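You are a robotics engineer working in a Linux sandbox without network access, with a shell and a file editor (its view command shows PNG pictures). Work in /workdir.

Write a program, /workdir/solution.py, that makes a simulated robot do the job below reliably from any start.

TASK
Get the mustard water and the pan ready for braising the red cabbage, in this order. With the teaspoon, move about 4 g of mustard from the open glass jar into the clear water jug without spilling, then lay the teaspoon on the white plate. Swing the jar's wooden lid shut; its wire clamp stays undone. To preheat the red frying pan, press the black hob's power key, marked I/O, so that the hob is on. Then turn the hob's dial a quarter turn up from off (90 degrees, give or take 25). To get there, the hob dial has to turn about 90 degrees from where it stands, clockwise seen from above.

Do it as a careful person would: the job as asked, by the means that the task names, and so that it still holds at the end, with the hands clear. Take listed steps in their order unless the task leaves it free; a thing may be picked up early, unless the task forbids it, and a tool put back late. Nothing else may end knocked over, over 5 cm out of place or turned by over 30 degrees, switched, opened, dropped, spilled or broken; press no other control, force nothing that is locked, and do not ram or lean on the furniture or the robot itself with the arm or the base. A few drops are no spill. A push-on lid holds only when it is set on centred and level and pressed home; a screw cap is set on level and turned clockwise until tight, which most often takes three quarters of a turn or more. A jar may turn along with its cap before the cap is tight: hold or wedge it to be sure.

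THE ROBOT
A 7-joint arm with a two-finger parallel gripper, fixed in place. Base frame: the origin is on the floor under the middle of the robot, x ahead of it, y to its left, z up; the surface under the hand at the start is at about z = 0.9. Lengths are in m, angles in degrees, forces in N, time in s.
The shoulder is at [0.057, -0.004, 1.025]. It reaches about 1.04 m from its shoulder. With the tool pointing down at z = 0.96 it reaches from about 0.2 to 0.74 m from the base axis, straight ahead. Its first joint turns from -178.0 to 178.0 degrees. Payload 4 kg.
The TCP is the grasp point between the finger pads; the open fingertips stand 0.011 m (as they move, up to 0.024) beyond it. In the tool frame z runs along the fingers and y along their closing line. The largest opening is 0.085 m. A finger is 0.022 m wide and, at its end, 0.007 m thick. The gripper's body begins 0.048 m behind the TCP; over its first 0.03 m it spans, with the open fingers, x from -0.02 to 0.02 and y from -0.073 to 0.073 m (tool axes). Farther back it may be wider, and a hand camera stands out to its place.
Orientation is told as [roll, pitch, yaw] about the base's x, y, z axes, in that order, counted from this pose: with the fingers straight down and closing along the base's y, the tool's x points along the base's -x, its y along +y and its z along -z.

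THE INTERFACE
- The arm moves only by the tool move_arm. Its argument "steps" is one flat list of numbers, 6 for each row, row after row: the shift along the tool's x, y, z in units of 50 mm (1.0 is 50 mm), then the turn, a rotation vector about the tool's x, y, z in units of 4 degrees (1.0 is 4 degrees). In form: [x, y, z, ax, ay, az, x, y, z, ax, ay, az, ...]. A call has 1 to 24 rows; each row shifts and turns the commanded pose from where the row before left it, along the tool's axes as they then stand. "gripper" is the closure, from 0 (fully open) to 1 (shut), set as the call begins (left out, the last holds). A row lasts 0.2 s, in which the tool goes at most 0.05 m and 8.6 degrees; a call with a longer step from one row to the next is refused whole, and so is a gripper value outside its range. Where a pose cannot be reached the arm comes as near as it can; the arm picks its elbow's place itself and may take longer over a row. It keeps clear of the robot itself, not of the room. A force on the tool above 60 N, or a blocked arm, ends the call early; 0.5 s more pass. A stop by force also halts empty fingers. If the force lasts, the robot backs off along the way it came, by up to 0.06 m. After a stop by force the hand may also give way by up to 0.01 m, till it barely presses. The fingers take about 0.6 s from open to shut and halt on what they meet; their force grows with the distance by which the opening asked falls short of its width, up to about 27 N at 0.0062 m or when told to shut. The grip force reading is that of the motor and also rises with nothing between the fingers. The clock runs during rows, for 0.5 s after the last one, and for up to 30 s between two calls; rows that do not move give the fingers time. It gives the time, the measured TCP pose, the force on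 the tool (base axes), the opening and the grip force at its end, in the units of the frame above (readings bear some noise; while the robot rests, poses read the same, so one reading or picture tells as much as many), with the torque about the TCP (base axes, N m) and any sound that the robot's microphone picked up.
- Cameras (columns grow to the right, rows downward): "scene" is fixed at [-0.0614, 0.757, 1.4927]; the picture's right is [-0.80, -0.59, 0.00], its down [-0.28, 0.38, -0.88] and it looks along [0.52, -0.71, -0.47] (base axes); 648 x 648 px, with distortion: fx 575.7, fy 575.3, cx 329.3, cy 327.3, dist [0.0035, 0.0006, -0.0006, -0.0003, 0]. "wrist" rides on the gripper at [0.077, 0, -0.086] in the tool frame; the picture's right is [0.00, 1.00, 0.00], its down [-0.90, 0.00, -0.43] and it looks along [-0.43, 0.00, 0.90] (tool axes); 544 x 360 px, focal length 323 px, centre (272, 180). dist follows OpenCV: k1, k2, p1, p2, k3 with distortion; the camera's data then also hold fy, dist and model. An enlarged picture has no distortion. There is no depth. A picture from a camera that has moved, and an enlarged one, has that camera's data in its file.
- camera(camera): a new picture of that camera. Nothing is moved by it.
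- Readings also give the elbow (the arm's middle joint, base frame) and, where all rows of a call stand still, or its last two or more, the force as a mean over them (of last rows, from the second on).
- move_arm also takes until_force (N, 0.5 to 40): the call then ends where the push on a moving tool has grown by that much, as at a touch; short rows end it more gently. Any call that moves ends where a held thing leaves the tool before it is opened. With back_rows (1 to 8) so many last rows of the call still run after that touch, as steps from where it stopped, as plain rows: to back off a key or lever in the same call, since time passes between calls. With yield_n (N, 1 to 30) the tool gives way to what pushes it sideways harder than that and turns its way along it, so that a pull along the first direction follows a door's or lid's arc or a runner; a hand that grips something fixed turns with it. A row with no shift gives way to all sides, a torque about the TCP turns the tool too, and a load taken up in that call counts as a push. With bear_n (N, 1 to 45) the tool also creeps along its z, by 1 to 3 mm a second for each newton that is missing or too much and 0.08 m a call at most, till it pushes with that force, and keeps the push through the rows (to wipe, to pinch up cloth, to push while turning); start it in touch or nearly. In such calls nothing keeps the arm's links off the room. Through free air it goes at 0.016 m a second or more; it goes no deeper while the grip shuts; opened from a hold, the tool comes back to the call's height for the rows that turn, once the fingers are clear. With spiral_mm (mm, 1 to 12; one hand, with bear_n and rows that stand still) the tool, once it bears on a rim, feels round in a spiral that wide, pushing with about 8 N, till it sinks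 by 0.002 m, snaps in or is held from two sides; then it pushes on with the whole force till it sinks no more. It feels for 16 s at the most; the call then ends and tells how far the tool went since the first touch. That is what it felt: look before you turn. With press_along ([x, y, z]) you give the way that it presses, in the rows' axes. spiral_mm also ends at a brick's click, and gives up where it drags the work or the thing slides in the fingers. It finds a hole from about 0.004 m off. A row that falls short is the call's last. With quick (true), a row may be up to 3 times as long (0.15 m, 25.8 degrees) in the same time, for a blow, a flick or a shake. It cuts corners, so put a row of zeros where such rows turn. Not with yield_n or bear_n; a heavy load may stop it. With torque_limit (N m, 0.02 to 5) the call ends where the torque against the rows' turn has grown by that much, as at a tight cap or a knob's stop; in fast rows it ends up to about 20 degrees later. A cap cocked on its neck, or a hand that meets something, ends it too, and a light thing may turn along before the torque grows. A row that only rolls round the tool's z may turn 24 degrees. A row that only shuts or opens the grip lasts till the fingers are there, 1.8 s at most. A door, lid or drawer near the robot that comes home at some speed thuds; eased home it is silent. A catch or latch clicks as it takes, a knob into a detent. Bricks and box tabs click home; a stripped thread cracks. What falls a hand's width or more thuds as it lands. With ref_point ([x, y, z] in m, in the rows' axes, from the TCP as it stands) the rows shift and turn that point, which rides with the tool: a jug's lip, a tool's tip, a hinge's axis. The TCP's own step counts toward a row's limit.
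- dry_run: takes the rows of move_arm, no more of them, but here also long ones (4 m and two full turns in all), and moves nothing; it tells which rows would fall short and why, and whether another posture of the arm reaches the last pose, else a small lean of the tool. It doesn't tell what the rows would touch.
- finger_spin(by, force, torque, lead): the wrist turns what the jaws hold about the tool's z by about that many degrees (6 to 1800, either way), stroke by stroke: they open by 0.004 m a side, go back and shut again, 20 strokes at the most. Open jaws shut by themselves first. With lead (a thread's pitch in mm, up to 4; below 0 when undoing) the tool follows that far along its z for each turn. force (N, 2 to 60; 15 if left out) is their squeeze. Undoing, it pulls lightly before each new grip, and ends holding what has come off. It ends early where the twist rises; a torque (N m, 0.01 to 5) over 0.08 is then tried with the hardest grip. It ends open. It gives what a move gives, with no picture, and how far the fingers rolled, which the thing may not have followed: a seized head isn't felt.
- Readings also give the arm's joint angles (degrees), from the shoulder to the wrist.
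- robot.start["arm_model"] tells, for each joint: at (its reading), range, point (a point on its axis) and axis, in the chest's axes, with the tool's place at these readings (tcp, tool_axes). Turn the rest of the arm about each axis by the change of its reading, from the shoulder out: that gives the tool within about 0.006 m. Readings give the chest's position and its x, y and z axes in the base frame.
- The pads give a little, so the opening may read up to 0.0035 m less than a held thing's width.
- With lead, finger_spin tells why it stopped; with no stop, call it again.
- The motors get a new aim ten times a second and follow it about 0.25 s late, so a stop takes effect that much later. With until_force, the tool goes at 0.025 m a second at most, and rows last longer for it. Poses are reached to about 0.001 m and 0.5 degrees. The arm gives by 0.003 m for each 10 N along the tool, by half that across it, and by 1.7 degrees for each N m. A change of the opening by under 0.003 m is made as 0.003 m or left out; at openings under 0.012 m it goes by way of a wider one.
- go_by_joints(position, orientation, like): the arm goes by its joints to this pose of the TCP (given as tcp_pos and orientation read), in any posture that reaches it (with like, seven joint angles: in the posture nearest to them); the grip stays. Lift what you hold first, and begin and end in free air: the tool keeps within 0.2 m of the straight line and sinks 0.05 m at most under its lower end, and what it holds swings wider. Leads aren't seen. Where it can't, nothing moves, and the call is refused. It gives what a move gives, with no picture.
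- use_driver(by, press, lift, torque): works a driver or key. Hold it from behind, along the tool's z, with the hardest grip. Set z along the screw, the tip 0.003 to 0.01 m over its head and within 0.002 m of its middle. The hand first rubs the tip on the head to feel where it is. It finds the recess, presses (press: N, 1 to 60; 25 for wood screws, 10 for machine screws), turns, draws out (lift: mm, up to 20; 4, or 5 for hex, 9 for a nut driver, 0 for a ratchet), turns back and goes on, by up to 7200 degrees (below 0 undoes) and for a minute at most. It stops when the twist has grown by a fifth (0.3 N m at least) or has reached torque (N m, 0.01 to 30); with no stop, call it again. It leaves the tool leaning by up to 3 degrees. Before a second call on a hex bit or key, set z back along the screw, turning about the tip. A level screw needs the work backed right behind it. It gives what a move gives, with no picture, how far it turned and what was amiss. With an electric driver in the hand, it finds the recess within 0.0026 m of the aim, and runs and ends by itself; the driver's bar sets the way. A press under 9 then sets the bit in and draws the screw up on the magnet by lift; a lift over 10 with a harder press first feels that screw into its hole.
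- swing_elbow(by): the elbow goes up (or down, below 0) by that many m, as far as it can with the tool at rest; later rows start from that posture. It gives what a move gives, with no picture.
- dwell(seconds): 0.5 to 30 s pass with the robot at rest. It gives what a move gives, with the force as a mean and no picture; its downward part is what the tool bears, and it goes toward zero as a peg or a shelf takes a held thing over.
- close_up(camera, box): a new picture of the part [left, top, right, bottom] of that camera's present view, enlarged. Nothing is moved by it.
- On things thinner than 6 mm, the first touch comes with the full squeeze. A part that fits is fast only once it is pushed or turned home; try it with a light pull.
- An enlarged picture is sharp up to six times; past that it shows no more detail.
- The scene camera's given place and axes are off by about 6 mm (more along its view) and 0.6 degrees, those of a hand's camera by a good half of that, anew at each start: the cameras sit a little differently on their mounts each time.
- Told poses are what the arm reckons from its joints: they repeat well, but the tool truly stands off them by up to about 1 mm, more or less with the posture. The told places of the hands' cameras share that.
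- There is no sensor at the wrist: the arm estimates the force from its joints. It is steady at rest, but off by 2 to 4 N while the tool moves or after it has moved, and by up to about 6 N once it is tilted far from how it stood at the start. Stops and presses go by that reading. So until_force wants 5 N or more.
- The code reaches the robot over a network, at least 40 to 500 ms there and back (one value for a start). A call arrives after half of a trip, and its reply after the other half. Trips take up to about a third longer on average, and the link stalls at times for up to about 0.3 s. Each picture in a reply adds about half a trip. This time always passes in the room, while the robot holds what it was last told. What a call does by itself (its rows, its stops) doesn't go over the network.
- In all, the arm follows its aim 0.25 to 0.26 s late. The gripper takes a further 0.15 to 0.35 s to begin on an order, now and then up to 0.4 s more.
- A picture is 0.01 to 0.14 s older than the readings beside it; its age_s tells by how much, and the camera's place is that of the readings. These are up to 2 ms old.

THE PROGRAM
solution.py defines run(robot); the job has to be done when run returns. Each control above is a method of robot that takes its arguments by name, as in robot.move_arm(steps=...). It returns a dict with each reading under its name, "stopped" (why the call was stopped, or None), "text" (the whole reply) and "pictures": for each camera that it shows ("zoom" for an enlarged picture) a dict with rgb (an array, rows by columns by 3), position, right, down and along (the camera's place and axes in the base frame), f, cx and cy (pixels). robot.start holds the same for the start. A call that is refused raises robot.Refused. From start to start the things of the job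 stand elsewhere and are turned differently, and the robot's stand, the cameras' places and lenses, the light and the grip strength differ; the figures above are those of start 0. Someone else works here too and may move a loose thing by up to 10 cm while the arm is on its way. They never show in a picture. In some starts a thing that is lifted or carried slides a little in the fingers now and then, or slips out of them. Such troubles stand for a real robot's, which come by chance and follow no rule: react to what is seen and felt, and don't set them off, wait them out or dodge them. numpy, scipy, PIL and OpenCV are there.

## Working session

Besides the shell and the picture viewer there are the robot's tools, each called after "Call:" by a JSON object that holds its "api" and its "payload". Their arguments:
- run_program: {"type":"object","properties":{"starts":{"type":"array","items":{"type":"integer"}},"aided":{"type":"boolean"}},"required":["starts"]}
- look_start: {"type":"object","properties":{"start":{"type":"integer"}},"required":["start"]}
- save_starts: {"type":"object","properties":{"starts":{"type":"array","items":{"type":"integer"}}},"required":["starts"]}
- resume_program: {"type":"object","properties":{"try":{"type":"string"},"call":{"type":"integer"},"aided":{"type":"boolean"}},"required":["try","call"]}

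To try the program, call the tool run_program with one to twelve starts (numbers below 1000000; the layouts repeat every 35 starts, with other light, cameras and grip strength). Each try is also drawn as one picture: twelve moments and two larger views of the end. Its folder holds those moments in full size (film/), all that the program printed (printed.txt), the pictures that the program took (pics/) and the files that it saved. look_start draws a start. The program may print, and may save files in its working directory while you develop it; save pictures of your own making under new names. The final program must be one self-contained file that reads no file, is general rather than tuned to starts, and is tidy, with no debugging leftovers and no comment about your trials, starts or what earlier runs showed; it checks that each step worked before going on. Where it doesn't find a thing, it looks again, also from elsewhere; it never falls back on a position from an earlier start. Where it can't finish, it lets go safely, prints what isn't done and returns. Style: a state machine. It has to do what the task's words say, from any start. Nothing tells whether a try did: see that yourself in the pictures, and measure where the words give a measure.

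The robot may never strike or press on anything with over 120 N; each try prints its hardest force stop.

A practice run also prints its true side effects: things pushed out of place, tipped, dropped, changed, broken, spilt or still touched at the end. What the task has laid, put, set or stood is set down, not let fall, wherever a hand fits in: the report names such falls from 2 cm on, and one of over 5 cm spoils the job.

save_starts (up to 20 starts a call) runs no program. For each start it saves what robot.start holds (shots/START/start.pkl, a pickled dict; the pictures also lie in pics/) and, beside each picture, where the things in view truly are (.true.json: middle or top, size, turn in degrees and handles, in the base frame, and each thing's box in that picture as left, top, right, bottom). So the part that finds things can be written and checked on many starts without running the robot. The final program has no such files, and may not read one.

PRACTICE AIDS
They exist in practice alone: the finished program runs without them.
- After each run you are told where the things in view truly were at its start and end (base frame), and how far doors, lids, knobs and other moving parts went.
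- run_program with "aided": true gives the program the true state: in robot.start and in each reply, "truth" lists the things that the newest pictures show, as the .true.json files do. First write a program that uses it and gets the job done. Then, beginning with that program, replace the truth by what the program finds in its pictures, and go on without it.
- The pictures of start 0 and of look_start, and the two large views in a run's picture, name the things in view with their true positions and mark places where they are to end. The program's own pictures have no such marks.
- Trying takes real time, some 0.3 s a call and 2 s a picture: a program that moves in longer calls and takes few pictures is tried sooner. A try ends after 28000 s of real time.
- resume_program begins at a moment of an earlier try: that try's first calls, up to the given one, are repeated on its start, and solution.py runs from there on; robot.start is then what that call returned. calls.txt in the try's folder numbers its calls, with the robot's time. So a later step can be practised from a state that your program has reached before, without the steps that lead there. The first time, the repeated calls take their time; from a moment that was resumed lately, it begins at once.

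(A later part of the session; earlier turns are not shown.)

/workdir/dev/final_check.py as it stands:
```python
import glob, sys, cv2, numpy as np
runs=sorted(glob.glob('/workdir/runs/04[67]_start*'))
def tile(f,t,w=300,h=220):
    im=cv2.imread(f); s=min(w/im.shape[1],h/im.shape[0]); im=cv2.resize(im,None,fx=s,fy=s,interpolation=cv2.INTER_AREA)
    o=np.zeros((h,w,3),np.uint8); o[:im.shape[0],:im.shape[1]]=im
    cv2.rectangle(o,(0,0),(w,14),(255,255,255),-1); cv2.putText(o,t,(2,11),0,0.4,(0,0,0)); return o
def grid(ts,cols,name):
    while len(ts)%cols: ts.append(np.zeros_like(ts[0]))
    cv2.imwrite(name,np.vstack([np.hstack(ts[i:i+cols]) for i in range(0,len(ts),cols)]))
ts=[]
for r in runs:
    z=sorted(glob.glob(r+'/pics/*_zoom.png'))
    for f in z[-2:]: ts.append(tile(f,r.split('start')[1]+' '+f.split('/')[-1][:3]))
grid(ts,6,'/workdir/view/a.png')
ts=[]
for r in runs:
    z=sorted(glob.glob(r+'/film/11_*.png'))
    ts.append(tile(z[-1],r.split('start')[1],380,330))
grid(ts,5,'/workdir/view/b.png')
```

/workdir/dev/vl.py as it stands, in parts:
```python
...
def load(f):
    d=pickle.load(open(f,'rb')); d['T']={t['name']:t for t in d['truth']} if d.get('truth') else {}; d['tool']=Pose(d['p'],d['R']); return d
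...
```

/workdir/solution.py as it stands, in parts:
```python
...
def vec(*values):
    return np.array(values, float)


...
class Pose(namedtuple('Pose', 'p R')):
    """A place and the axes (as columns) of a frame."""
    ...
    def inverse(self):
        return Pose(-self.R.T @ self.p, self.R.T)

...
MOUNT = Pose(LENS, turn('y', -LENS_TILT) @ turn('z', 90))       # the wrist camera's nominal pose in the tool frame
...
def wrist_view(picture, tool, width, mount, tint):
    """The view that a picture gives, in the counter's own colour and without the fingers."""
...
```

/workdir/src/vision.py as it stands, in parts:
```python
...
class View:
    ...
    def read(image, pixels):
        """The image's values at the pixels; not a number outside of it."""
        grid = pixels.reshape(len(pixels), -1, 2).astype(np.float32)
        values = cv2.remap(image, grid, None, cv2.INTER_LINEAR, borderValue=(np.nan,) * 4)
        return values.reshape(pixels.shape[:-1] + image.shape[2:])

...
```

View /workdir/view/a.png

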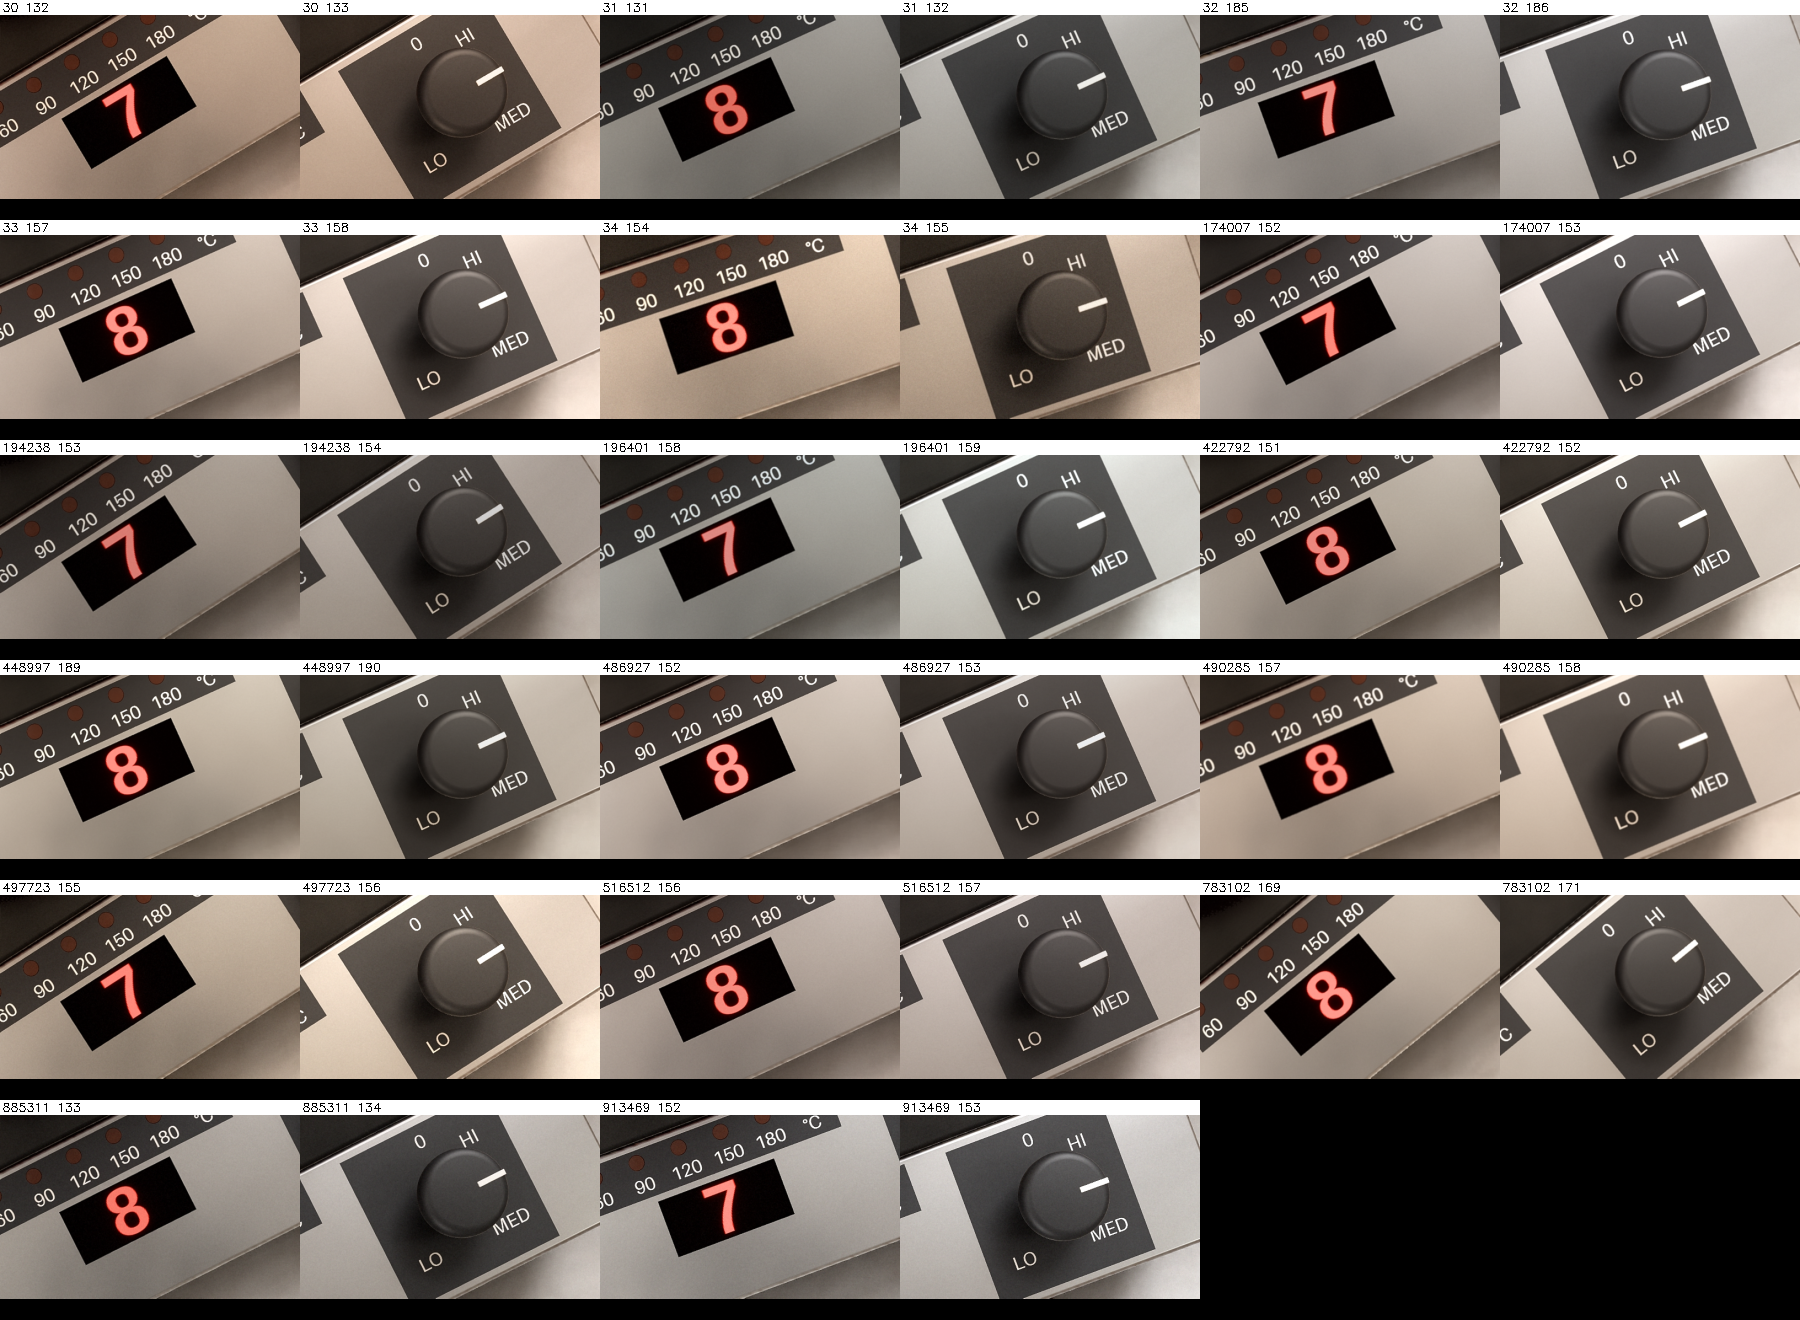

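View /workdir/view/b.png

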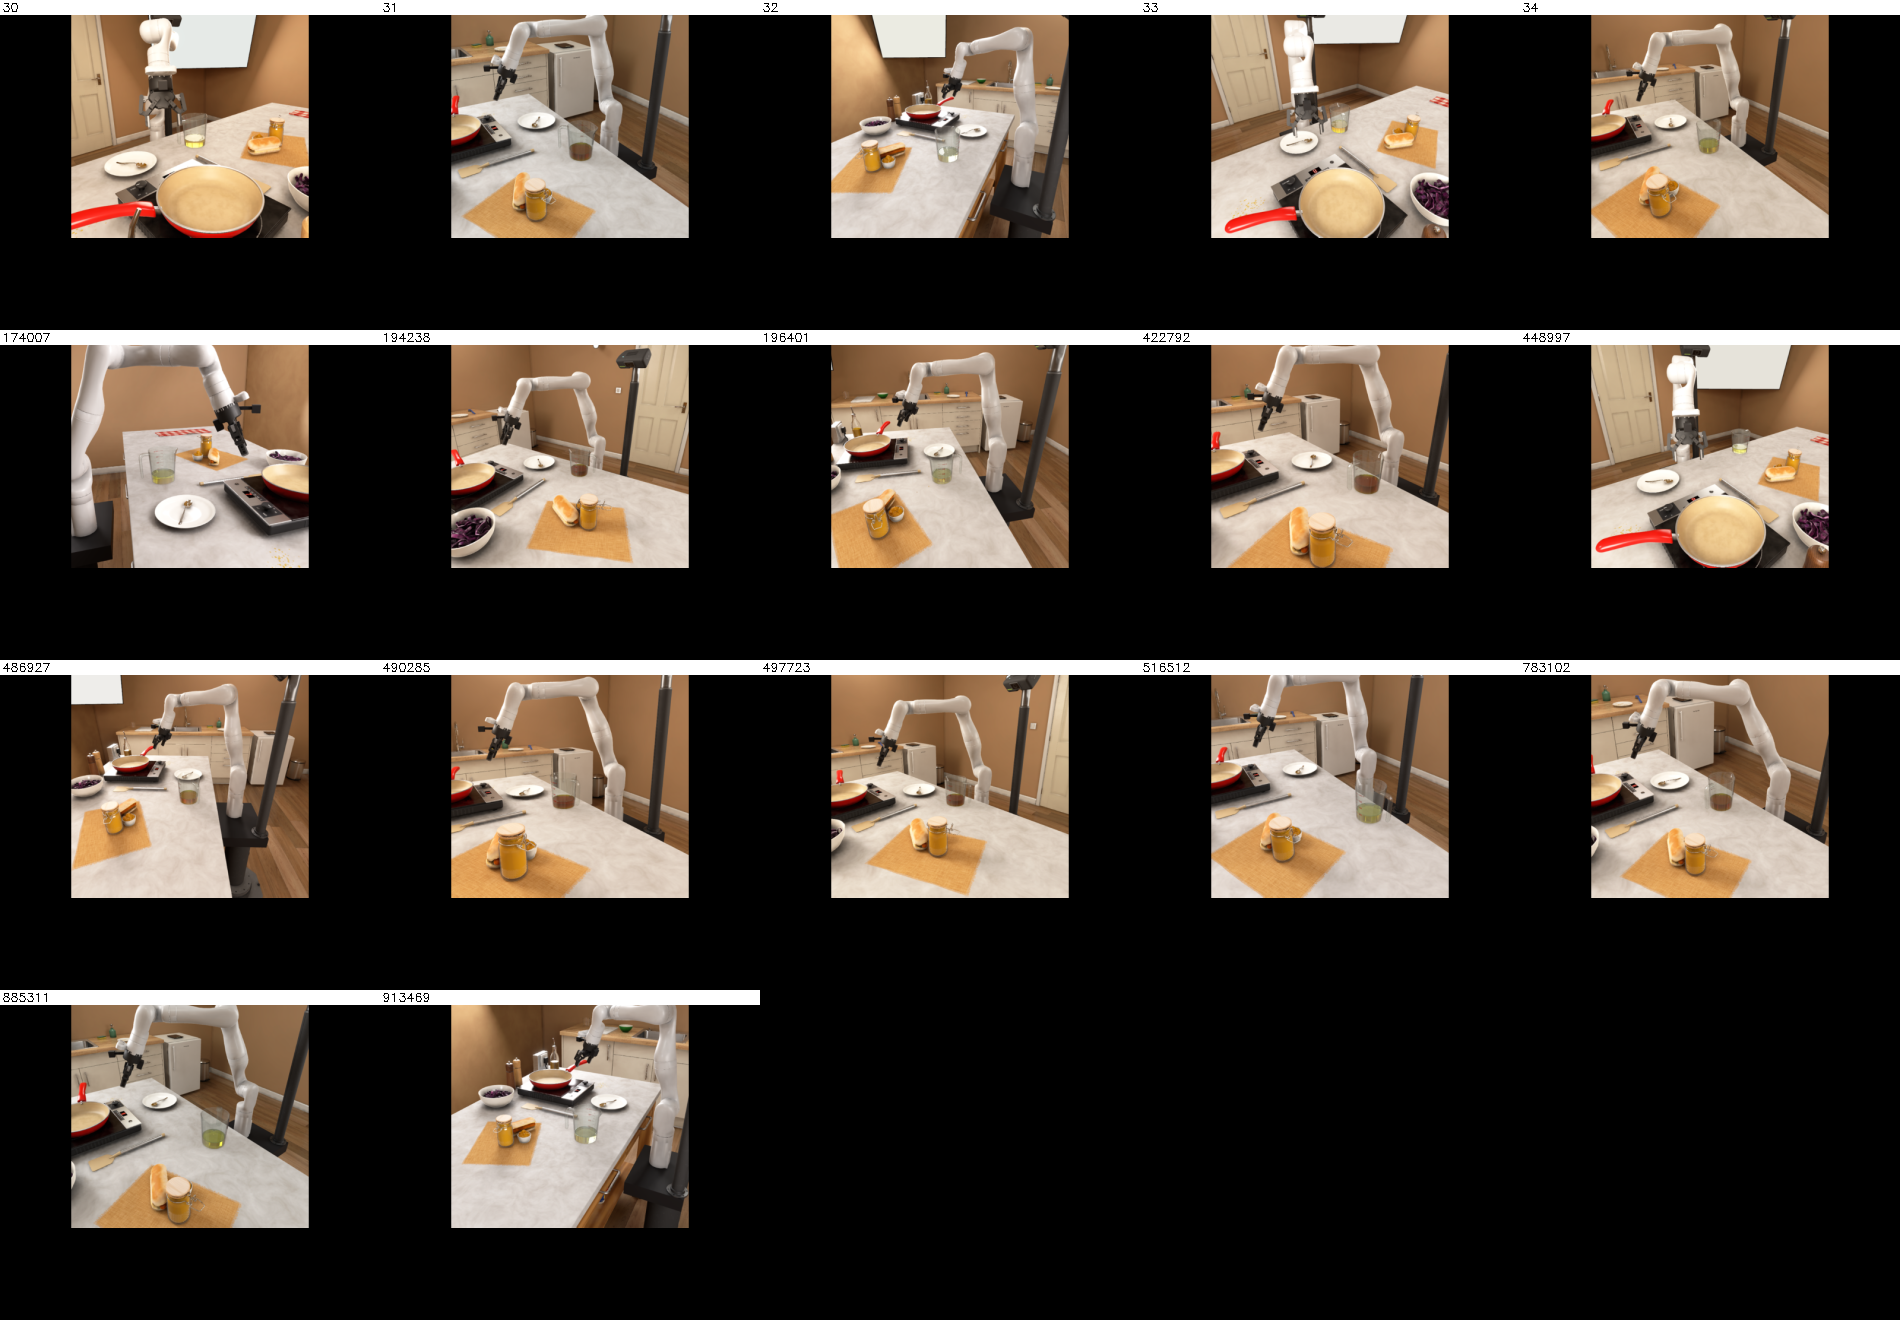

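```bash
cd /workdir && cat runs/047_start783102/calls.txt | cut -c1-150 | sed -n 25,125p; grep -n "def \|^class " solution.py | sed -n 1,200p
```

```text
25 74.2 s go_by_joints
26 76.8 s move_arm
27 77.3 s close_up
28 80.9 s move_arm
29 83.2 s move_arm
30 84.5 s move_arm
31 86.9 s move_arm
32 88.5 s move_arm
33 90.0 s move_arm
34 92.1 s move_arm
35 93.5 s move_arm
36 95.9 s move_arm
37 97.3 s move_arm
38 99.7 s move_arm
39 101.5 s move_arm
40 103.6 s move_arm
41 108.2 s move_arm
42 108.7 s camera
43 111.6 s close_up
44 114.3 s move_arm
45 122.7 s go_by_joints
46 125.3 s move_arm
47 125.8 s close_up
48 129.5 s move_arm
49 131.7 s move_arm
50 133.0 s move_arm
51 135.5 s move_arm
52 137.3 s move_arm
53 137.8 s close_up
54 141.6 s move_arm
55 145.6 s move_arm
56 146.0 s close_up
57 147.2 s close_up
58 149.6 s move_arm
59 150.1 s close_up
60 151.3 s close_up
61 152.9 s move_arm
62 156.2 s move_arm
63 159.7 s dwell
64 164.4 s move_arm
65 166.3 s dwell
66 166.7 s close_up
67 170.7 s move_arm
68 171.1 s close_up
69 172.4 s close_up
70 174.0 s move_arm
71 177.4 s move_arm
72 180.9 s dwell
73 185.5 s move_arm
74 187.4 s dwell
75 187.9 s close_up
76 194.6 s move_arm
77 196.9 s move_arm
78 197.4 s close_up
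79 198.7 s camera
80 203.5 s move_arm
81 207.5 s dwell
82 208.0 s close_up
83 211.8 s move_arm
84 213.4 s move_arm
85 222.8 s go_by_joints
86 224.6 s move_arm
87 225.1 s close_up
88 226.2 s camera
89 229.8 s move_arm
90 230.2 s close_up
91 231.5 s camera
92 233.8 s move_arm
93 236.1 s move_arm
94 237.5 s move_arm
95 239.8 s move_arm
96 241.6 s move_arm
97 243.8 s move_arm
98 247.3 s move_arm
99 247.9 s camera
100 248.8 s close_up
101 255.1 s move_arm
102 255.5 s camera
103 256.3 s close_up
104 259.9 s move_arm
105 260.3 s close_up
106 262.7 s move_arm
107 264.7 s move_arm
108 270.5 s move_arm
109 272.5 s move_arm
110 274.0 s move_arm
111 277.3 s move_arm
112 277.8 s close_up
113 282.6 s move_arm
114 283.0 s camera
115 284.7 s close_up
116 287.5 s move_arm
117 287.9 s camera
118 290.2 s move_arm
119 292.8 s move_arm
120 294.2 s move_arm
121 296.1 s move_arm
122 298.2 s move_arm
123 298.7 s camera
124 300.4 s close_up
125 301.0 s close_up
18:class Trouble(Exception):
24:def vec(*values):
32:def turn(axis, angle):
36:def heading(angle):
40:def angle_of(direction):
44:def wrap(angle):
48:def angle_between(R0, R1):
52:def at_height(point, z):
56:def apart(a, b):
61:def best_of(options):
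66:class Pose(namedtuple('Pose', 'p R')):
69:    def __matmul__(self, other):
72:    def inverse(self):
75:    def apply(self, points):
78:    def shifted(self, by):
82:    def yaw(self):
87:def lying(point, yaw, pitch=0):
92:def hand(part, point, yaw, lean):
119:def bearing(point):
123:def posture(tool):
134:def leaned_out(tool, angle):
140:def overhead(tool, z):
150:class Chain:
153:    def __init__(self, start):
162:    def place(self, joints):
172:    def track(self, joints, poses):
184:    def ease(self, joints, obstacles=()):
200:def divide(length, step):
204:def straight(start, end, step, spin, pivot=ORIGIN):
215:def around(start, end, step, spin, pivot, roll):
217:    def polar(pose, near):
226:    def pose_at(share):
237:class Arm:
242:    def __init__(self, robot):
250:    def pivot(self):
253:    def note(self, reply):
258:    def steps(self, poses):
263:    def is_at(self, pose, within, degrees):
266:    def follow(self, poses, **options):
277:    def move(self, pose, step=0.035, spin=6.5, **options):
280:    def lift(self, by, step=0.015):
283:    def settle(self, pose):
288:    def ease(self, pose, obstacles=()):
291:    def ease_along(self, poses, joints, obstacles=()):
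294:    def way_to(self, pose, step=0.04, spin=6.5):
297:    def rise(self, z=TRAVEL_HEIGHT, **options):
301:    def go_by_joints(self, pose):
313:    def unfold(self):
319:    def travel(self, pose):
340:    def touch(self, way, force=6):
346:    def grip(self, closure, rows=5):
349:    def wait(self, seconds):
366:def search(score, spread, rounds=12, tries=240):
378:def offset_pose(offset):
383:def displaced(points, offsets):
390:def refine(score, pose, spread, leash=0.0):
395:    def rate(samples):
403:def blurred(image, sigma):
407:def doubled(x, y):
412:def edge_field(rgb):
419:def darkest(rgb):
424:def legible(rgb):
429:def circle(radius, z=0.0, count=72):
435:class View:
438:    def __init__(self, rgb, eye, focal, centre):
442:    def pixels(self, points):
446:    def hide(self, points):
450:    def masked(self, image):
456:    def read(image, pixels):
462:    def trace(self, lines):
468:    def step(self, image, lines, gap):
474:def total(values):
479:def calibrate(pictures):
492:def box(x, y, z):
496:def wrist_view(picture, tool, width, mount, tint):
508:def counter_tint(pictures):
518:class Plan:
521:    def __init__(self, views, area, z, cell, margin=0.0):
531:    def layers(self, feature):
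539:    def merge(layers):
544:    def weigh(image, weights):
547:    def mean_over(self, image, region):
550:    def stencil(self, size, yaw=0):
556:    def matcher(self, layers, faint):
562:        def match(lines):
575:    def peak(self, scores, yaw=0):
579:    def best_turned(self, scores_at, yaws):
583:def saturation(rgb):
587:def paleness(rgb):
592:def outline_strength(view, lines):
599:def fit_outline(view, lines, pose, spread, blurs, leash=0.0):
607:        def score(place):
616:def fit_steps(view, image, lines, pose, spread, blurs, faint):
623:        def score(place):
655:def spoon_outline(shape, count=70):
662:def spot_spoon(views, area):
669:    def scores_at(yaw):
674:        def clearer_side(region, axis):
685:def rolled(lines, roll, keel):
689:def resting_outlines():
700:def fit_rest(view, spoon):
709:def fit_spoon(view, spoon):
713:def fit_held_spoon(view, tool, hold):
723:def hide_spoon(view, spoon):
730:def mustard_in_bowl(view, spoon):
752:def spot_jar(views, area):
760:def fit_jar(view, jar):
766:    def score(place):
776:def lid_pose(angle):
781:def find_open_lid(view, jar):
789:def mustard_shows(view, jar):
795:def fit_shut_lid(view, jar):
799:def spot_jug(views, area):
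809:def fit_jug(view, jug):
815:def spot_plate(views, area):
820:def bare_counter(views, area):
830:def rectangle(x0, x1, y0, y1):
845:def spot_panel(views, area):
851:def fit_panel(view, panel):
855:def display_lit(view, panel):
862:def dial_angle(view, panel):
891:class Scene:
894:    def __init__(self, arm):
901:    def shot(self, point=None, size=None):
912:    def past_spoon(self, picture, tool, width):
918:    def look(self, point=None, size=None):
921:    def look_in_hand(self):
925:    def survey(self, radius, z, looks):
938:    def hover(self, point, distance):
947:    def spot(self, name, views, area):
953:    def examine(self, name, place):
976:    def guesses(self, name):
988:    def note(self, name, place):
997:    def locate(self, name):
1005:    def recall(self, name):
1008:    def accept(self, name, least, score, place):
1016:    def confirm(self, name):
1021:    def confirm_spoon(self):
1027:    def glance(self, name):
1034:    def obstacles(self):
1039:    def free_spots(self, start):
1070:def way_of_turn(start, end, step, spin):
1076:def end_grip(spoon):
1080:class Job:
1085:    def __init__(self, robot):
1100:    def run(self):
1108:    def attempt(self, state):
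1116:    def recover(self, state):
1139:    def give_up(self):
1148:    def grips_spoon(self):
1151:    def scoop_grip(self, spoon):
1156:    def holding(self, spoon):
1160:    def check_hold(self):
1172:    def check_load(self):
1176:    def pinch(self, grip):
1188:    def bring(self, tool):
1198:    def below_hold(self, z):
1203:    def let_go(self, spoon):
1210:    def set_down(self, spoon, height=0.012):
1221:    def grips_from_above(self, spoon):
1231:    def plan_turn(self, spoon):
1239:        def laid(point, room, yaw):
1257:    def plan_flip(self, spoon):
1259:        def station(yaw, pitch, lean, roll, over=0.0):
1263:        def way(yaw, side):
1272:    def in_jar(self, jar, yaw, ahead, over, pitch):
1275:    def way_out_of_jar(self, jar, yaw):
1280:    def level_way(self, start, point, yaw):
1286:    def way_to_jug(self, start, yaw, offset=OVER_JUG * UP):
1289:    def way_into_jug(self, start, yaw):
1296:    def plan_pour(self, start, joints, sides=(1, -1)):
1306:    def plan_scoop(self, jar):
1322:    def look_around(self):
1336:    def take_spoon(self):
1353:    def turn_spoon(self):
1368:    def flip_spoon(self):
1378:    def level_spoon(self):
1388:    def put_spoon_back(self):
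1395:    def reach_jar(self):
1407:    def scoop(self):
1424:    def carry(self):
1437:    def pour(self):
1450:    def lay_spoon(self):
1453:        def on(plate, yaw):
1456:        def plate_below():
1471:    def check_plate(self):
1482:    def shut_lid(self):
1486:        def behind(jar, side, angle):
1501:    def check_lid(self):
1511:    def check_hob(self):
1526:    def press_key(self):
1529:        def on_key(panel, lean):
1542:    def turn_dial(self):
1546:        def on_dial(panel, lean, share):
1567:def run(robot):
```

```bash
cd /workdir && sed -n 725,750p solution.py && sed -n 1155,1176p solution.py && sed -n 1395,1450p solution.py && cat dev/pl.py
```

```text
        corners = [part * vec(1, side, 1) + vec(ahead, side * 1.5, dz)
                   for side in (1, -1) for ahead in (-1.5, 1.5) for dz in (1, -3)]
        view.hide(spoon.apply(np.vstack(corners) * MM))


def mustard_in_bowl(view, spoon):
    """Grams of mustard in the teaspoon, from the size of the light heap; the steel around a heap mirrors it darkly."""
    cell = 0.25
    x, y = np.meshgrid(np.arange(-20, 19.5, cell), np.arange(-15, 15, cell), indexing='ij')
    rgb = np.nan_to_num(view.read(view.rgb, view.pixels(spoon.apply(np.stack([x, y, 0 * x + 0.5], axis=-1) * MM))))
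    inset = np.interp(x, SPOON_SHAPE[:, 0], SPOON_SHAPE[:, 1]) - np.abs(y)
    if np.percentile(saturation(rgb)[inset > 1.5], 25) < 0.55:
        return 0.0
    green = blurred(rgb[..., 1], 1)
    core, fringe = (np.abs(x - 8) < 5) & (np.abs(y) < 4), (x < -5) & (inset > 1) & (inset < 2.5)
    light = green > (np.median(green[core]) + np.median(green[fringe])) / 2
    patches, _ = ndimage.label(ndimage.binary_opening(light & (inset > 1), iterations=6))
    return (np.bincount(patches[patches > 0], minlength=1).max() * cell ** 2 / HEAP_OF_A_GRAM) ** 1.5


# --------------------------------------------------------------------------------------- the jar, the jug and the plate

JAR_RIM, JUG_RIM, WATER, PLATE_TOP = COUNTER + vec(0.113, 0.145, 0.038, 0.02)
HINGE = vec(0.0412, 0, -0.012)                   # in the jar's frame: origin in its mouth, x axis toward the hinge
LID_OPEN = 125


    def holding(self, spoon):
        """The tool pose that has the held teaspoon at the given pose."""
        return spoon @ self.arm.hold.inverse()

    def check_hold(self):
        """See how the teaspoon sits in the fingers now; returns the view."""
        arm = self.arm
        if not self.grips_spoon():
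            raise Trouble('the teaspoon is not in the fingers')
        view = self.scene.look_in_hand()
        score, hold = fit_held_spoon(view, arm.pose, arm.hold)
        if score < 0.22:
            raise Trouble('the teaspoon does not show in the fingers')
        arm.hold = hold
        return view

    def check_load(self):
        view = self.check_hold()
        self.grams = mustard_in_bowl(view, self.arm.pose @ self.arm.hold)

    def pinch(self, grip):
    def reach_jar(self):
        arm, scene = self.arm, self.scene
        jar = scene.recall('jar')
        ease, self.yaw = self.plan_scoop(jar)
        over = self.in_jar(jar, self.yaw, *OVER_JAR)
        self.bring(overhead(over, over.p[2] + 0.05))
        self.check_hold()
        if ease < -0.6 or arm.hold.inverse().apply(LOWER_CORNER)[0] > -SHORTEST_HOLD:
            return self.put_spoon_back
        scene.confirm('jar')
        return self.scoop

    def scoop(self):
        """Dip the bowl and weigh up what it holds; a wrong amount runs back into the jar with the next dip."""
        arm, scene = self.arm, self.scene
        arm.move(self.in_jar(scene.places['jar'], self.yaw, *OVER_JAR), step=0.015)
        self.check_hold()
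        jar = scene.confirm('jar')
        arm.settle(self.in_jar(jar, self.yaw, *OVER_JAR))
        arm.move(self.in_jar(jar, self.yaw, *DIPPED), step=0.006)
        arm.wait(2.5)
        arm.follow(self.way_out_of_jar(jar, self.yaw))
        arm.wait(1)
        self.check_load()
        if abs(self.grams - GRAMS) < 0.4 + 0.07 * self.visits[self.scoop]:
            return self.carry
        self.drain = np.clip(self.drain + 4 * np.clip(self.grams - GRAMS, -1, 1), 15, 38)
        return self.scoop

    def carry(self):
        """Bring the level teaspoon over the middle of the jug; if that does not show, look for it from either side."""
        arm, scene = self.arm, self.scene
        _, yaw = self.plan_pour(arm.pose, arm.joints)
        if 'jug' in scene.unsure:
            arm.follow(self.way_to_jug(arm.pose, yaw, vec(-0.07, 0.08 * (-1) ** self.visits[self.carry], 0.07)))
            scene.glance('jug')
            _, yaw = self.plan_pour(arm.pose, arm.joints)
        arm.follow(self.way_to_jug(arm.pose, yaw))
        self.check_hold()
        jug = scene.confirm('jug')
        return self.pour if apart((arm.pose @ arm.hold).p, jug.p) < 0.012 else self.carry

    def pour(self):
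        arm, jug = self.arm, self.scene.places['jug']
        yaw = (arm.pose @ arm.hold).yaw
        arm.follow(self.way_into_jug(arm.pose, yaw))
        for _ in range(3):
            arm.wait(3)
            self.check_load()
            if self.grams < TRACE:
                del self.todo['mustard']
                arm.move(self.holding(lying(jug.p + 0.065 * UP, yaw, 40)), step=0.015)
                return self.lay_spoon
        raise Trouble('the mustard does not leave the teaspoon')

    def lay_spoon(self):
from vl import *
import json
def picview(f,tint=None,width=0.085):
    """View from an unaided run's pics folder (camera pose as told)."""
    j=json.load(open(f[:-4]+'.json')); rgb=cv2.imread(f)[:,:,::-1].copy()
    if tint is None: tint=counter_tint([cv2.imread(g)[:,:,::-1] for g in sorted(glob.glob(os.path.dirname(f)+'/*_wrist.png'))[1:7]])
    eye=Pose(vec(*j['position']),np.array([j['right'],j['down'],j['along']]).T); U,_,W=np.linalg.svd(eye.R); eye=Pose(eye.p,U@W)
    pic=dict(rgb=rgb,f=j['f'],cx=j['cx'],cy=j['cy']); tool=eye@MOUNT.inverse()
    v=wrist_view(pic,tool,width,MOUNT,tint); v.raw=rgb; v.name=f[14:]; return v
```

```bash
cd /workdir && cat > dev/final_check2.py <<'EOF'
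exec(open('/workdir/dev/final_check.py').read().split("ts=[]")[0])
ts=[]
for n in ['046_start31','047_start194238','047_start422792','047_start490285','047_start497723','047_start783102']:
    z=sorted(glob.glob('/workdir/runs/%s/film/*.png'%n))
    for f in (z[0],z[-1]):
        im=cv2.imread(f); h,w=im.shape[:2]; im=im[int(h*.3):int(h*.9),int(w*.35):int(w*.85)]
        cv2.imwrite('/tmp/t.png',im); ts.append(tile('/tmp/t.png',n+' '+f.split('/')[-1],440,330))
grid(ts,4,'/workdir/view/a.png')
EOF
python3 dev/final_check2.py
```

```text
(no output)
```

View /workdir/view/a.png

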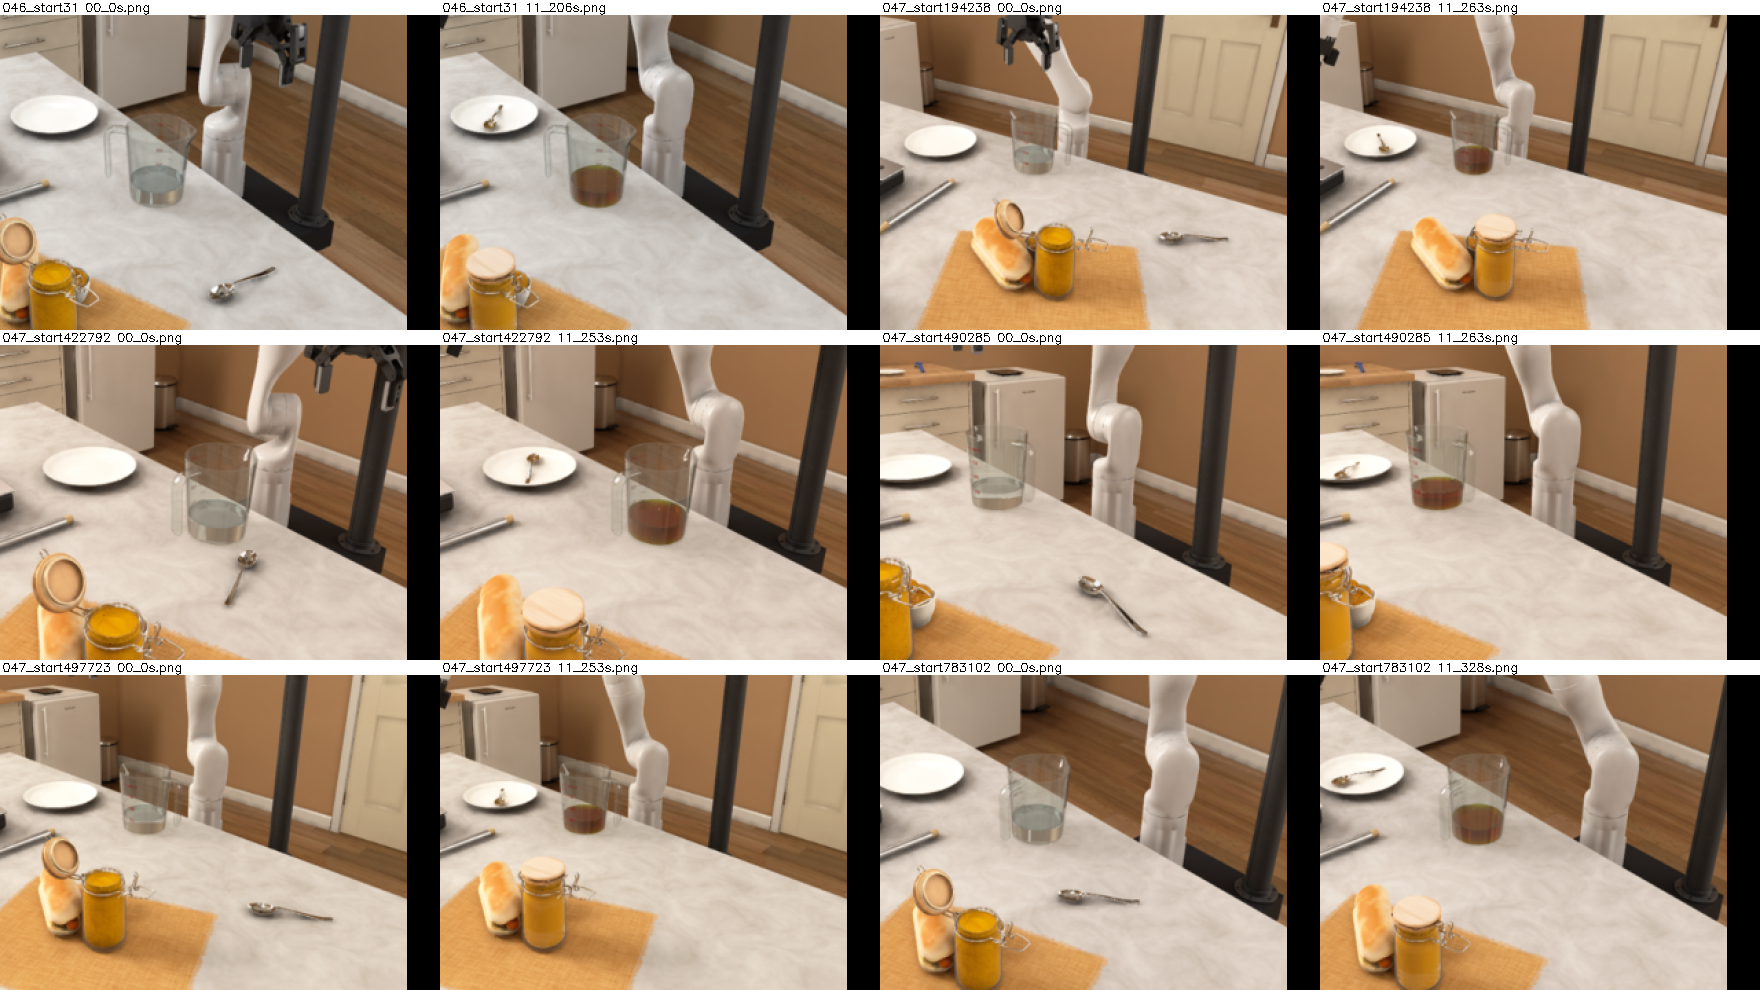

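```bash
cd /workdir && sed -n 640,660p solution.py && sed -n 709,722p solution.py && sed -n 899,924p solution.py && grep -n "HEAP_OF_A_GRAM\|^GRAMS\|TRACE" solution.py && ls dev && ls *.md notes* 2>/dev/null; cat runs/047_start783102/pics/087_zoom.json
```

```text
# The teaspoon's edge (mm), from the handle's end to the bowl's tip. Its frame has its origin in the middle of the
# bowl's rim and its x axis toward the tip.
SPOON_SHAPE = np.array([
    (-116, 2.6, -6.5), (-114.5, 4, -6.6), (-102.5, 4.4, -7.4), (-87.5, 3.7, -6), (-72.5, 3.1, -3.6),
    (-57.5, 2.4, -0.6), (-47.5, 2.2, 1.4), (-32.5, 2, 4.2), (-26.2, 2.4, 2.4), (-23.2, 3.8, 0.8), (-20.8, 7.1, 0.5),
    (-16.4, 10.8, 0.4), (-10.4, 13.4, 0.4), (-2.4, 14.35, 0.4), (3.6, 13.8, 0.4), (9.6, 12.15, 0.4),
    (15.6, 9.35, 0.5), (20, 6.3, 0.8), (22.6, 2.3, 0.9)])
# The same when it lies overturned, on its neck and its tip; the foot of the dome mirrors the counter and does not show.
OVERTURNED_SHAPE = np.array([
    (-116, 2.6, 7.2), (-114.5, 4, 7.2), (-102.5, 4.4, 7.3), (-87.5, 3.7, 4.9), (-72.5, 3.1, 1.6), (-57.5, 2.4, -2.3),
    (-47.5, 2.2, -4.9), (-32.5, 2, -8.6), (-26.2, 2.4, -7.2), (-22, 3.4, -5.2), (-18.3, 6.2, -3.1), (-14.4, 9.5, -3.3),
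    (-9.2, 11.8, -3.7), (-2.1, 12.6, -4.2), (3.2, 12.1, -4.5), (8.4, 10.7, -4.9), (13.7, 8.2, -5.4), (17.6, 5.5, -5.9),
    (19.9, 2, -6.2)])


def spoon_outline(shape, count=70):
    """The spoon's two edges, with the spoon on their left."""
    along = np.r_[0, np.cumsum(np.linalg.norm(np.diff(shape, axis=0), axis=1))]
    edge = np.array([np.interp(np.linspace(0, along[-1], count), along, column) for column in shape.T]).T * MM
    return np.array([edge * vec(1, -1, 1), edge[::-1]])

def fit_spoon(view, spoon):
    return fit_rest(view, spoon)[:2]


def fit_held_spoon(view, tool, hold):
    """The teaspoon's pose in the tool frame; between the pads it may have slid and tipped."""
    pads = vec(hold.inverse().apply(FINGERTIP)[0] - 0.012, 0, -0.003)
    lines = spoon_outline(SPOON_SHAPE[5:], 45) - pads
    guesses = [tool @ hold @ lying(pads + vec(slide * MM, 0, 0), 0) for slide in (0, -5, -10, 5)]
    fits = [fit_outline(view, lines, guess, (2.5, 0.7, 1, 1.5, 2.5, 0.7), (0.7, 0.2), 0.003) for guess in guesses]
    score, pose = best_of(fits)
    return score, tool.inverse() @ pose @ lying(-pads, 0)


        self.faint = set()                       # things that had stayed all the same: they show badly from close by

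    def shot(self, point=None, size=None):
        """A picture, or a close-up that takes in size around point, with the tool's pose and opening."""
        arm = self.arm
        if size is None:
            return arm.robot.camera(camera='wrist')['pictures']['wrist'], arm.pose, arm.width
        seen = (arm.pose @ self.mount).inverse().apply(point)
        half = PICTURE / PICTURE[1] * np.clip(size / 2 * FOCAL / seen[2], 30, PICTURE[1] / 2)
        centre = np.clip(PICTURE / 2 + FOCAL * seen[:2] / seen[2], half, PICTURE - half)
        corners = np.r_[centre - half, centre + half].round().astype(int).tolist()
        return arm.robot.close_up(camera='wrist', box=corners)['pictures']['zoom'], arm.pose, arm.width

    def past_spoon(self, picture, tool, width):
        view = wrist_view(picture, tool, width, self.mount, self.tint)
        if self.arm.hold is not None:
            hide_spoon(view, tool @ self.arm.hold)
        return view

    def look(self, point=None, size=None):
        return self.past_spoon(*self.shot(point, size))

    def look_in_hand(self):
        middle = (self.arm.pose @ self.arm.hold).apply(vec(-0.012, 0, 0))
        return wrist_view(*self.shot(middle, 0.08), self.mount, self.tint)

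638:HEAP_OF_A_GRAM = 205                             # square mm that a gram of mustard covers in the bowl
742:    return (np.bincount(patches[patches > 0], minlength=1).max() * cell ** 2 / HEAP_OF_A_GRAM) ** 1.5
1059:GRAMS, TRACE = 4.0, 1.0                          # a spoonful; and what may cling to an emptied teaspoon
1191:        if self.grams > TRACE:
1444:            if self.grams < TRACE:
a1.py
base_old.py
blobs.pkl
bowls.pkl
burn.py
clear.py
e1.py
e2.py
e3.py
e4.py
e5.py
e6.py
e7.py
f1.py
f2.py
f3.py
f4.py
final_check.py
final_check2.py
fobs.pkl
hook.py
kin.py
lib.py
m1.py
m2.py
mont.py
pl.py
rests.pkl
sim.py
src_044
summ.py
t1.py
t10.py
t100.py
t101.py
t102.out
t102.py
t103.pkl
t103.py
t104.py
t105.py
t106.py
t107.out
t107.py
t108.py
t109.out
t109.py
t11.py
t12.py
t13.py
t14.py
t15.py
t16.py
t17.py
t18.py
t19.py
t2.py
t20.py
t21.py
t3.py
t4.py
t40.py
t41.py
t42.py
t43.py
t44.py
t45.py
t46.py
t47.py
t48.py
t49.py
t5.py
t50.py
t51.py
t52.py
t53.py
t54.py
t55.py
t56.py
t57.py
t58.py
t59.py
t6.py
t60.py
t61.py
t62.py
t63.py
t64.py
t65.py
t66.py
t67.py
t68.py
t69.py
t7.py
t70.py
t71.py
t72.py
t73.py
t74.py
t75.py
t76.py
t77.py
t78.py
t79.py
t8.py
t80.py
t81.py
t82.py
t83.py
t84.py
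t85.py
t86.py
t87.py
t88.py
t89.py
t9.py
t90.py
t91.py
t92.py
t93.py
t94.py
vision_old.py
vl.py
x_d.py
x_drain.py
x_dump.py
x_false.py
x_fault.py
x_giveup.py
x_lid.py
x_loaded.py
x_over.py
x_stuck.py
{"position": [0.535, 0.1585, 1.1685], "right": [-0.0898, -0.9954, -0.0308], "down": [-0.814, 0.0913, -0.5737], "along": [0.5739, -0.0265, -0.8185], "f": 736.2, "cx": 268.6, "cy": 230.1, "age_s": 0.028}
```

```bash
cd /workdir && cat > dev/final_check3.py <<'EOF'
exec(open('/workdir/dev/final_check.py').read().split("ts=[]")[0])
import json
for r in runs:
    calls=[l.split() for l in open(r+'/calls.txt') if l[0].isdigit()]
    kinds=[c[3] for c in calls]
    cu=[i for i,k in enumerate(kinds) if k=='close_up']
    z=sorted(glob.glob(r+'/pics/*_zoom.png'))
    after=[cu.index(i) for i in cu if kinds[i-1]=='dwell']
    print(r[14:],len(cu),len(z),[z[a].split('/')[-1][:3] for a in after] if len(cu)==len(z) else '?')
EOF
python3 dev/final_check3.py
```

```text
046_start30 22 22 ['055', '064']
046_start31 22 22 ['054', '063']
046_start32 28 28 ['106', '114']
046_start33 24 24 ['081', '090']
046_start34 24 24 ['080', '089']
047_start174007 24 24 ['078', '087']
047_start194238 24 24 ['078', '087']
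047_start196401 24 24 ['080', '089']
047_start422792 24 24 ['079', '088']
047_start448997 29 29 ['118', '126']
047_start486927 24 24 ['078', '087']
047_start490285 24 24 ['080', '089']
047_start497723 24 24 ['080', '089']
047_start516512 24 24 ['082', '091']
047_start783102 27 27 ['087', '098', '106']
047_start885311 22 22 ['056', '065']
047_start913469 24 24 ['080', '089']
```

```bash
cd /workdir && cat > dev/final_check4.py <<'EOF'
import sys; sys.path.insert(0,'/workdir/dev'); sys.path.insert(0,'/workdir')
exec(open('/workdir/dev/final_check.py').read().split("ts=[]")[0])
import json, solution as S
from solution import *
def picview(f,tint):
    j=json.load(open(f[:-4]+'.json')); rgb=cv2.imread(f)[:,:,::-1].copy()
    eye=Pose(vec(*j['position']),np.array([j['right'],j['down'],j['along']]).T); U,_,W=np.linalg.svd(eye.R); eye=Pose(eye.p,U@W)
    pic=dict(rgb=rgb,f=j['f'],cx=j['cx'],cy=j['cy']); tool=eye@MOUNT.inverse()
    return wrist_view(pic,tool,0.008,MOUNT,tint),tool
ts=[]
for r in runs:
    calls=[l.split() for l in open(r+'/calls.txt') if l[0].isdigit()]
    kinds=[c[3] for c in calls]
    cu=[i for i,k in enumerate(kinds) if k=='close_up']
    z=sorted(glob.glob(r+'/pics/*_zoom.png'))
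    after=[cu.index(i) for i in cu if kinds[i-1]=='dwell']
    full,empty=after[-2],after[-1]
    for k,t in ((full,'scooped'),(full+1,'over jug'),(empty,'poured')):
        ts.append(tile(z[k],r.split('start')[1]+' '+t,310,215))
grid(ts[:27],6,'/workdir/view/a.png'); grid(ts[27:],6,'/workdir/view/b.png')
EOF
python3 dev/final_check4.py; sed -n 1060,1080p solution.py; sed -n 1148,1156p solution.py; sed -n 1176,1188p solution.py
```

```text
# The bowl's way through the jar's narrow mouth: mm ahead of the jar's axis, mm over its rim, and the least pitch.
OVER_JAR, DIPPED = (0, 35, 38), (4.5, -22, 43)
WAY_OUT = [(4.5, -20, 41), (3, -18, 38), (2, -15, 35), (1.5, -12, 30), (1, -9, 25), (0.5, -6, 20), (0, -3, 15),
           (0, 2, 11), (0, 7, 6)]
# Its way into the jug: mm over the rim, and pitch.
WAY_DOWN = [(35, 0), (12, 20), (-10, 75)]
OVER_JUG = 0.042


def way_of_turn(start, end, step, spin):
    """The poses that take the hand across to where it ends, and those that then turn it."""
    there = Pose(end.p, start.R)
    return straight(start, there, step, spin), around(there, end, step, spin, ORIGIN, posture(start)[6])


def end_grip(spoon):
    return hand(LOWER_CORNER, spoon.apply(END_GRIP), spoon.yaw, 60)


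class Job:
    def grips_spoon(self):
        return 0.004 < self.arm.width < 0.012

    def scoop_grip(self, spoon):
        """The grip from behind; the farther off the jar is, the flatter it has to be for the arm to reach into it."""
        lean = np.interp(apart(self.scene.places['jar'].p, SHOULDER), (0.75, 0.81), (60, 70))
        return hand(LOWER_CORNER, spoon.apply(SCOOP_GRIP), spoon.yaw, lean)

    def holding(self, spoon):
    def pinch(self, grip):
        """Feel for the counter with the fingertips on both sides of the handle, and close them just above it."""
        arm = self.arm
        arm.move(grip.shifted(7 * MM * UP), step=0.015, gripper=AJAR)
        arm.touch(-0.015 * UP)
        if abs(arm.pose.p[2] - grip.p[2]) > 6 * MM:
            raise Trouble('the fingertips did not meet the counter')
        arm.lift(2 * MM)
        arm.grip(1.0)
        if not self.grips_spoon():
            raise Trouble('the fingers missed the teaspoon')

    def bring(self, tool):
```

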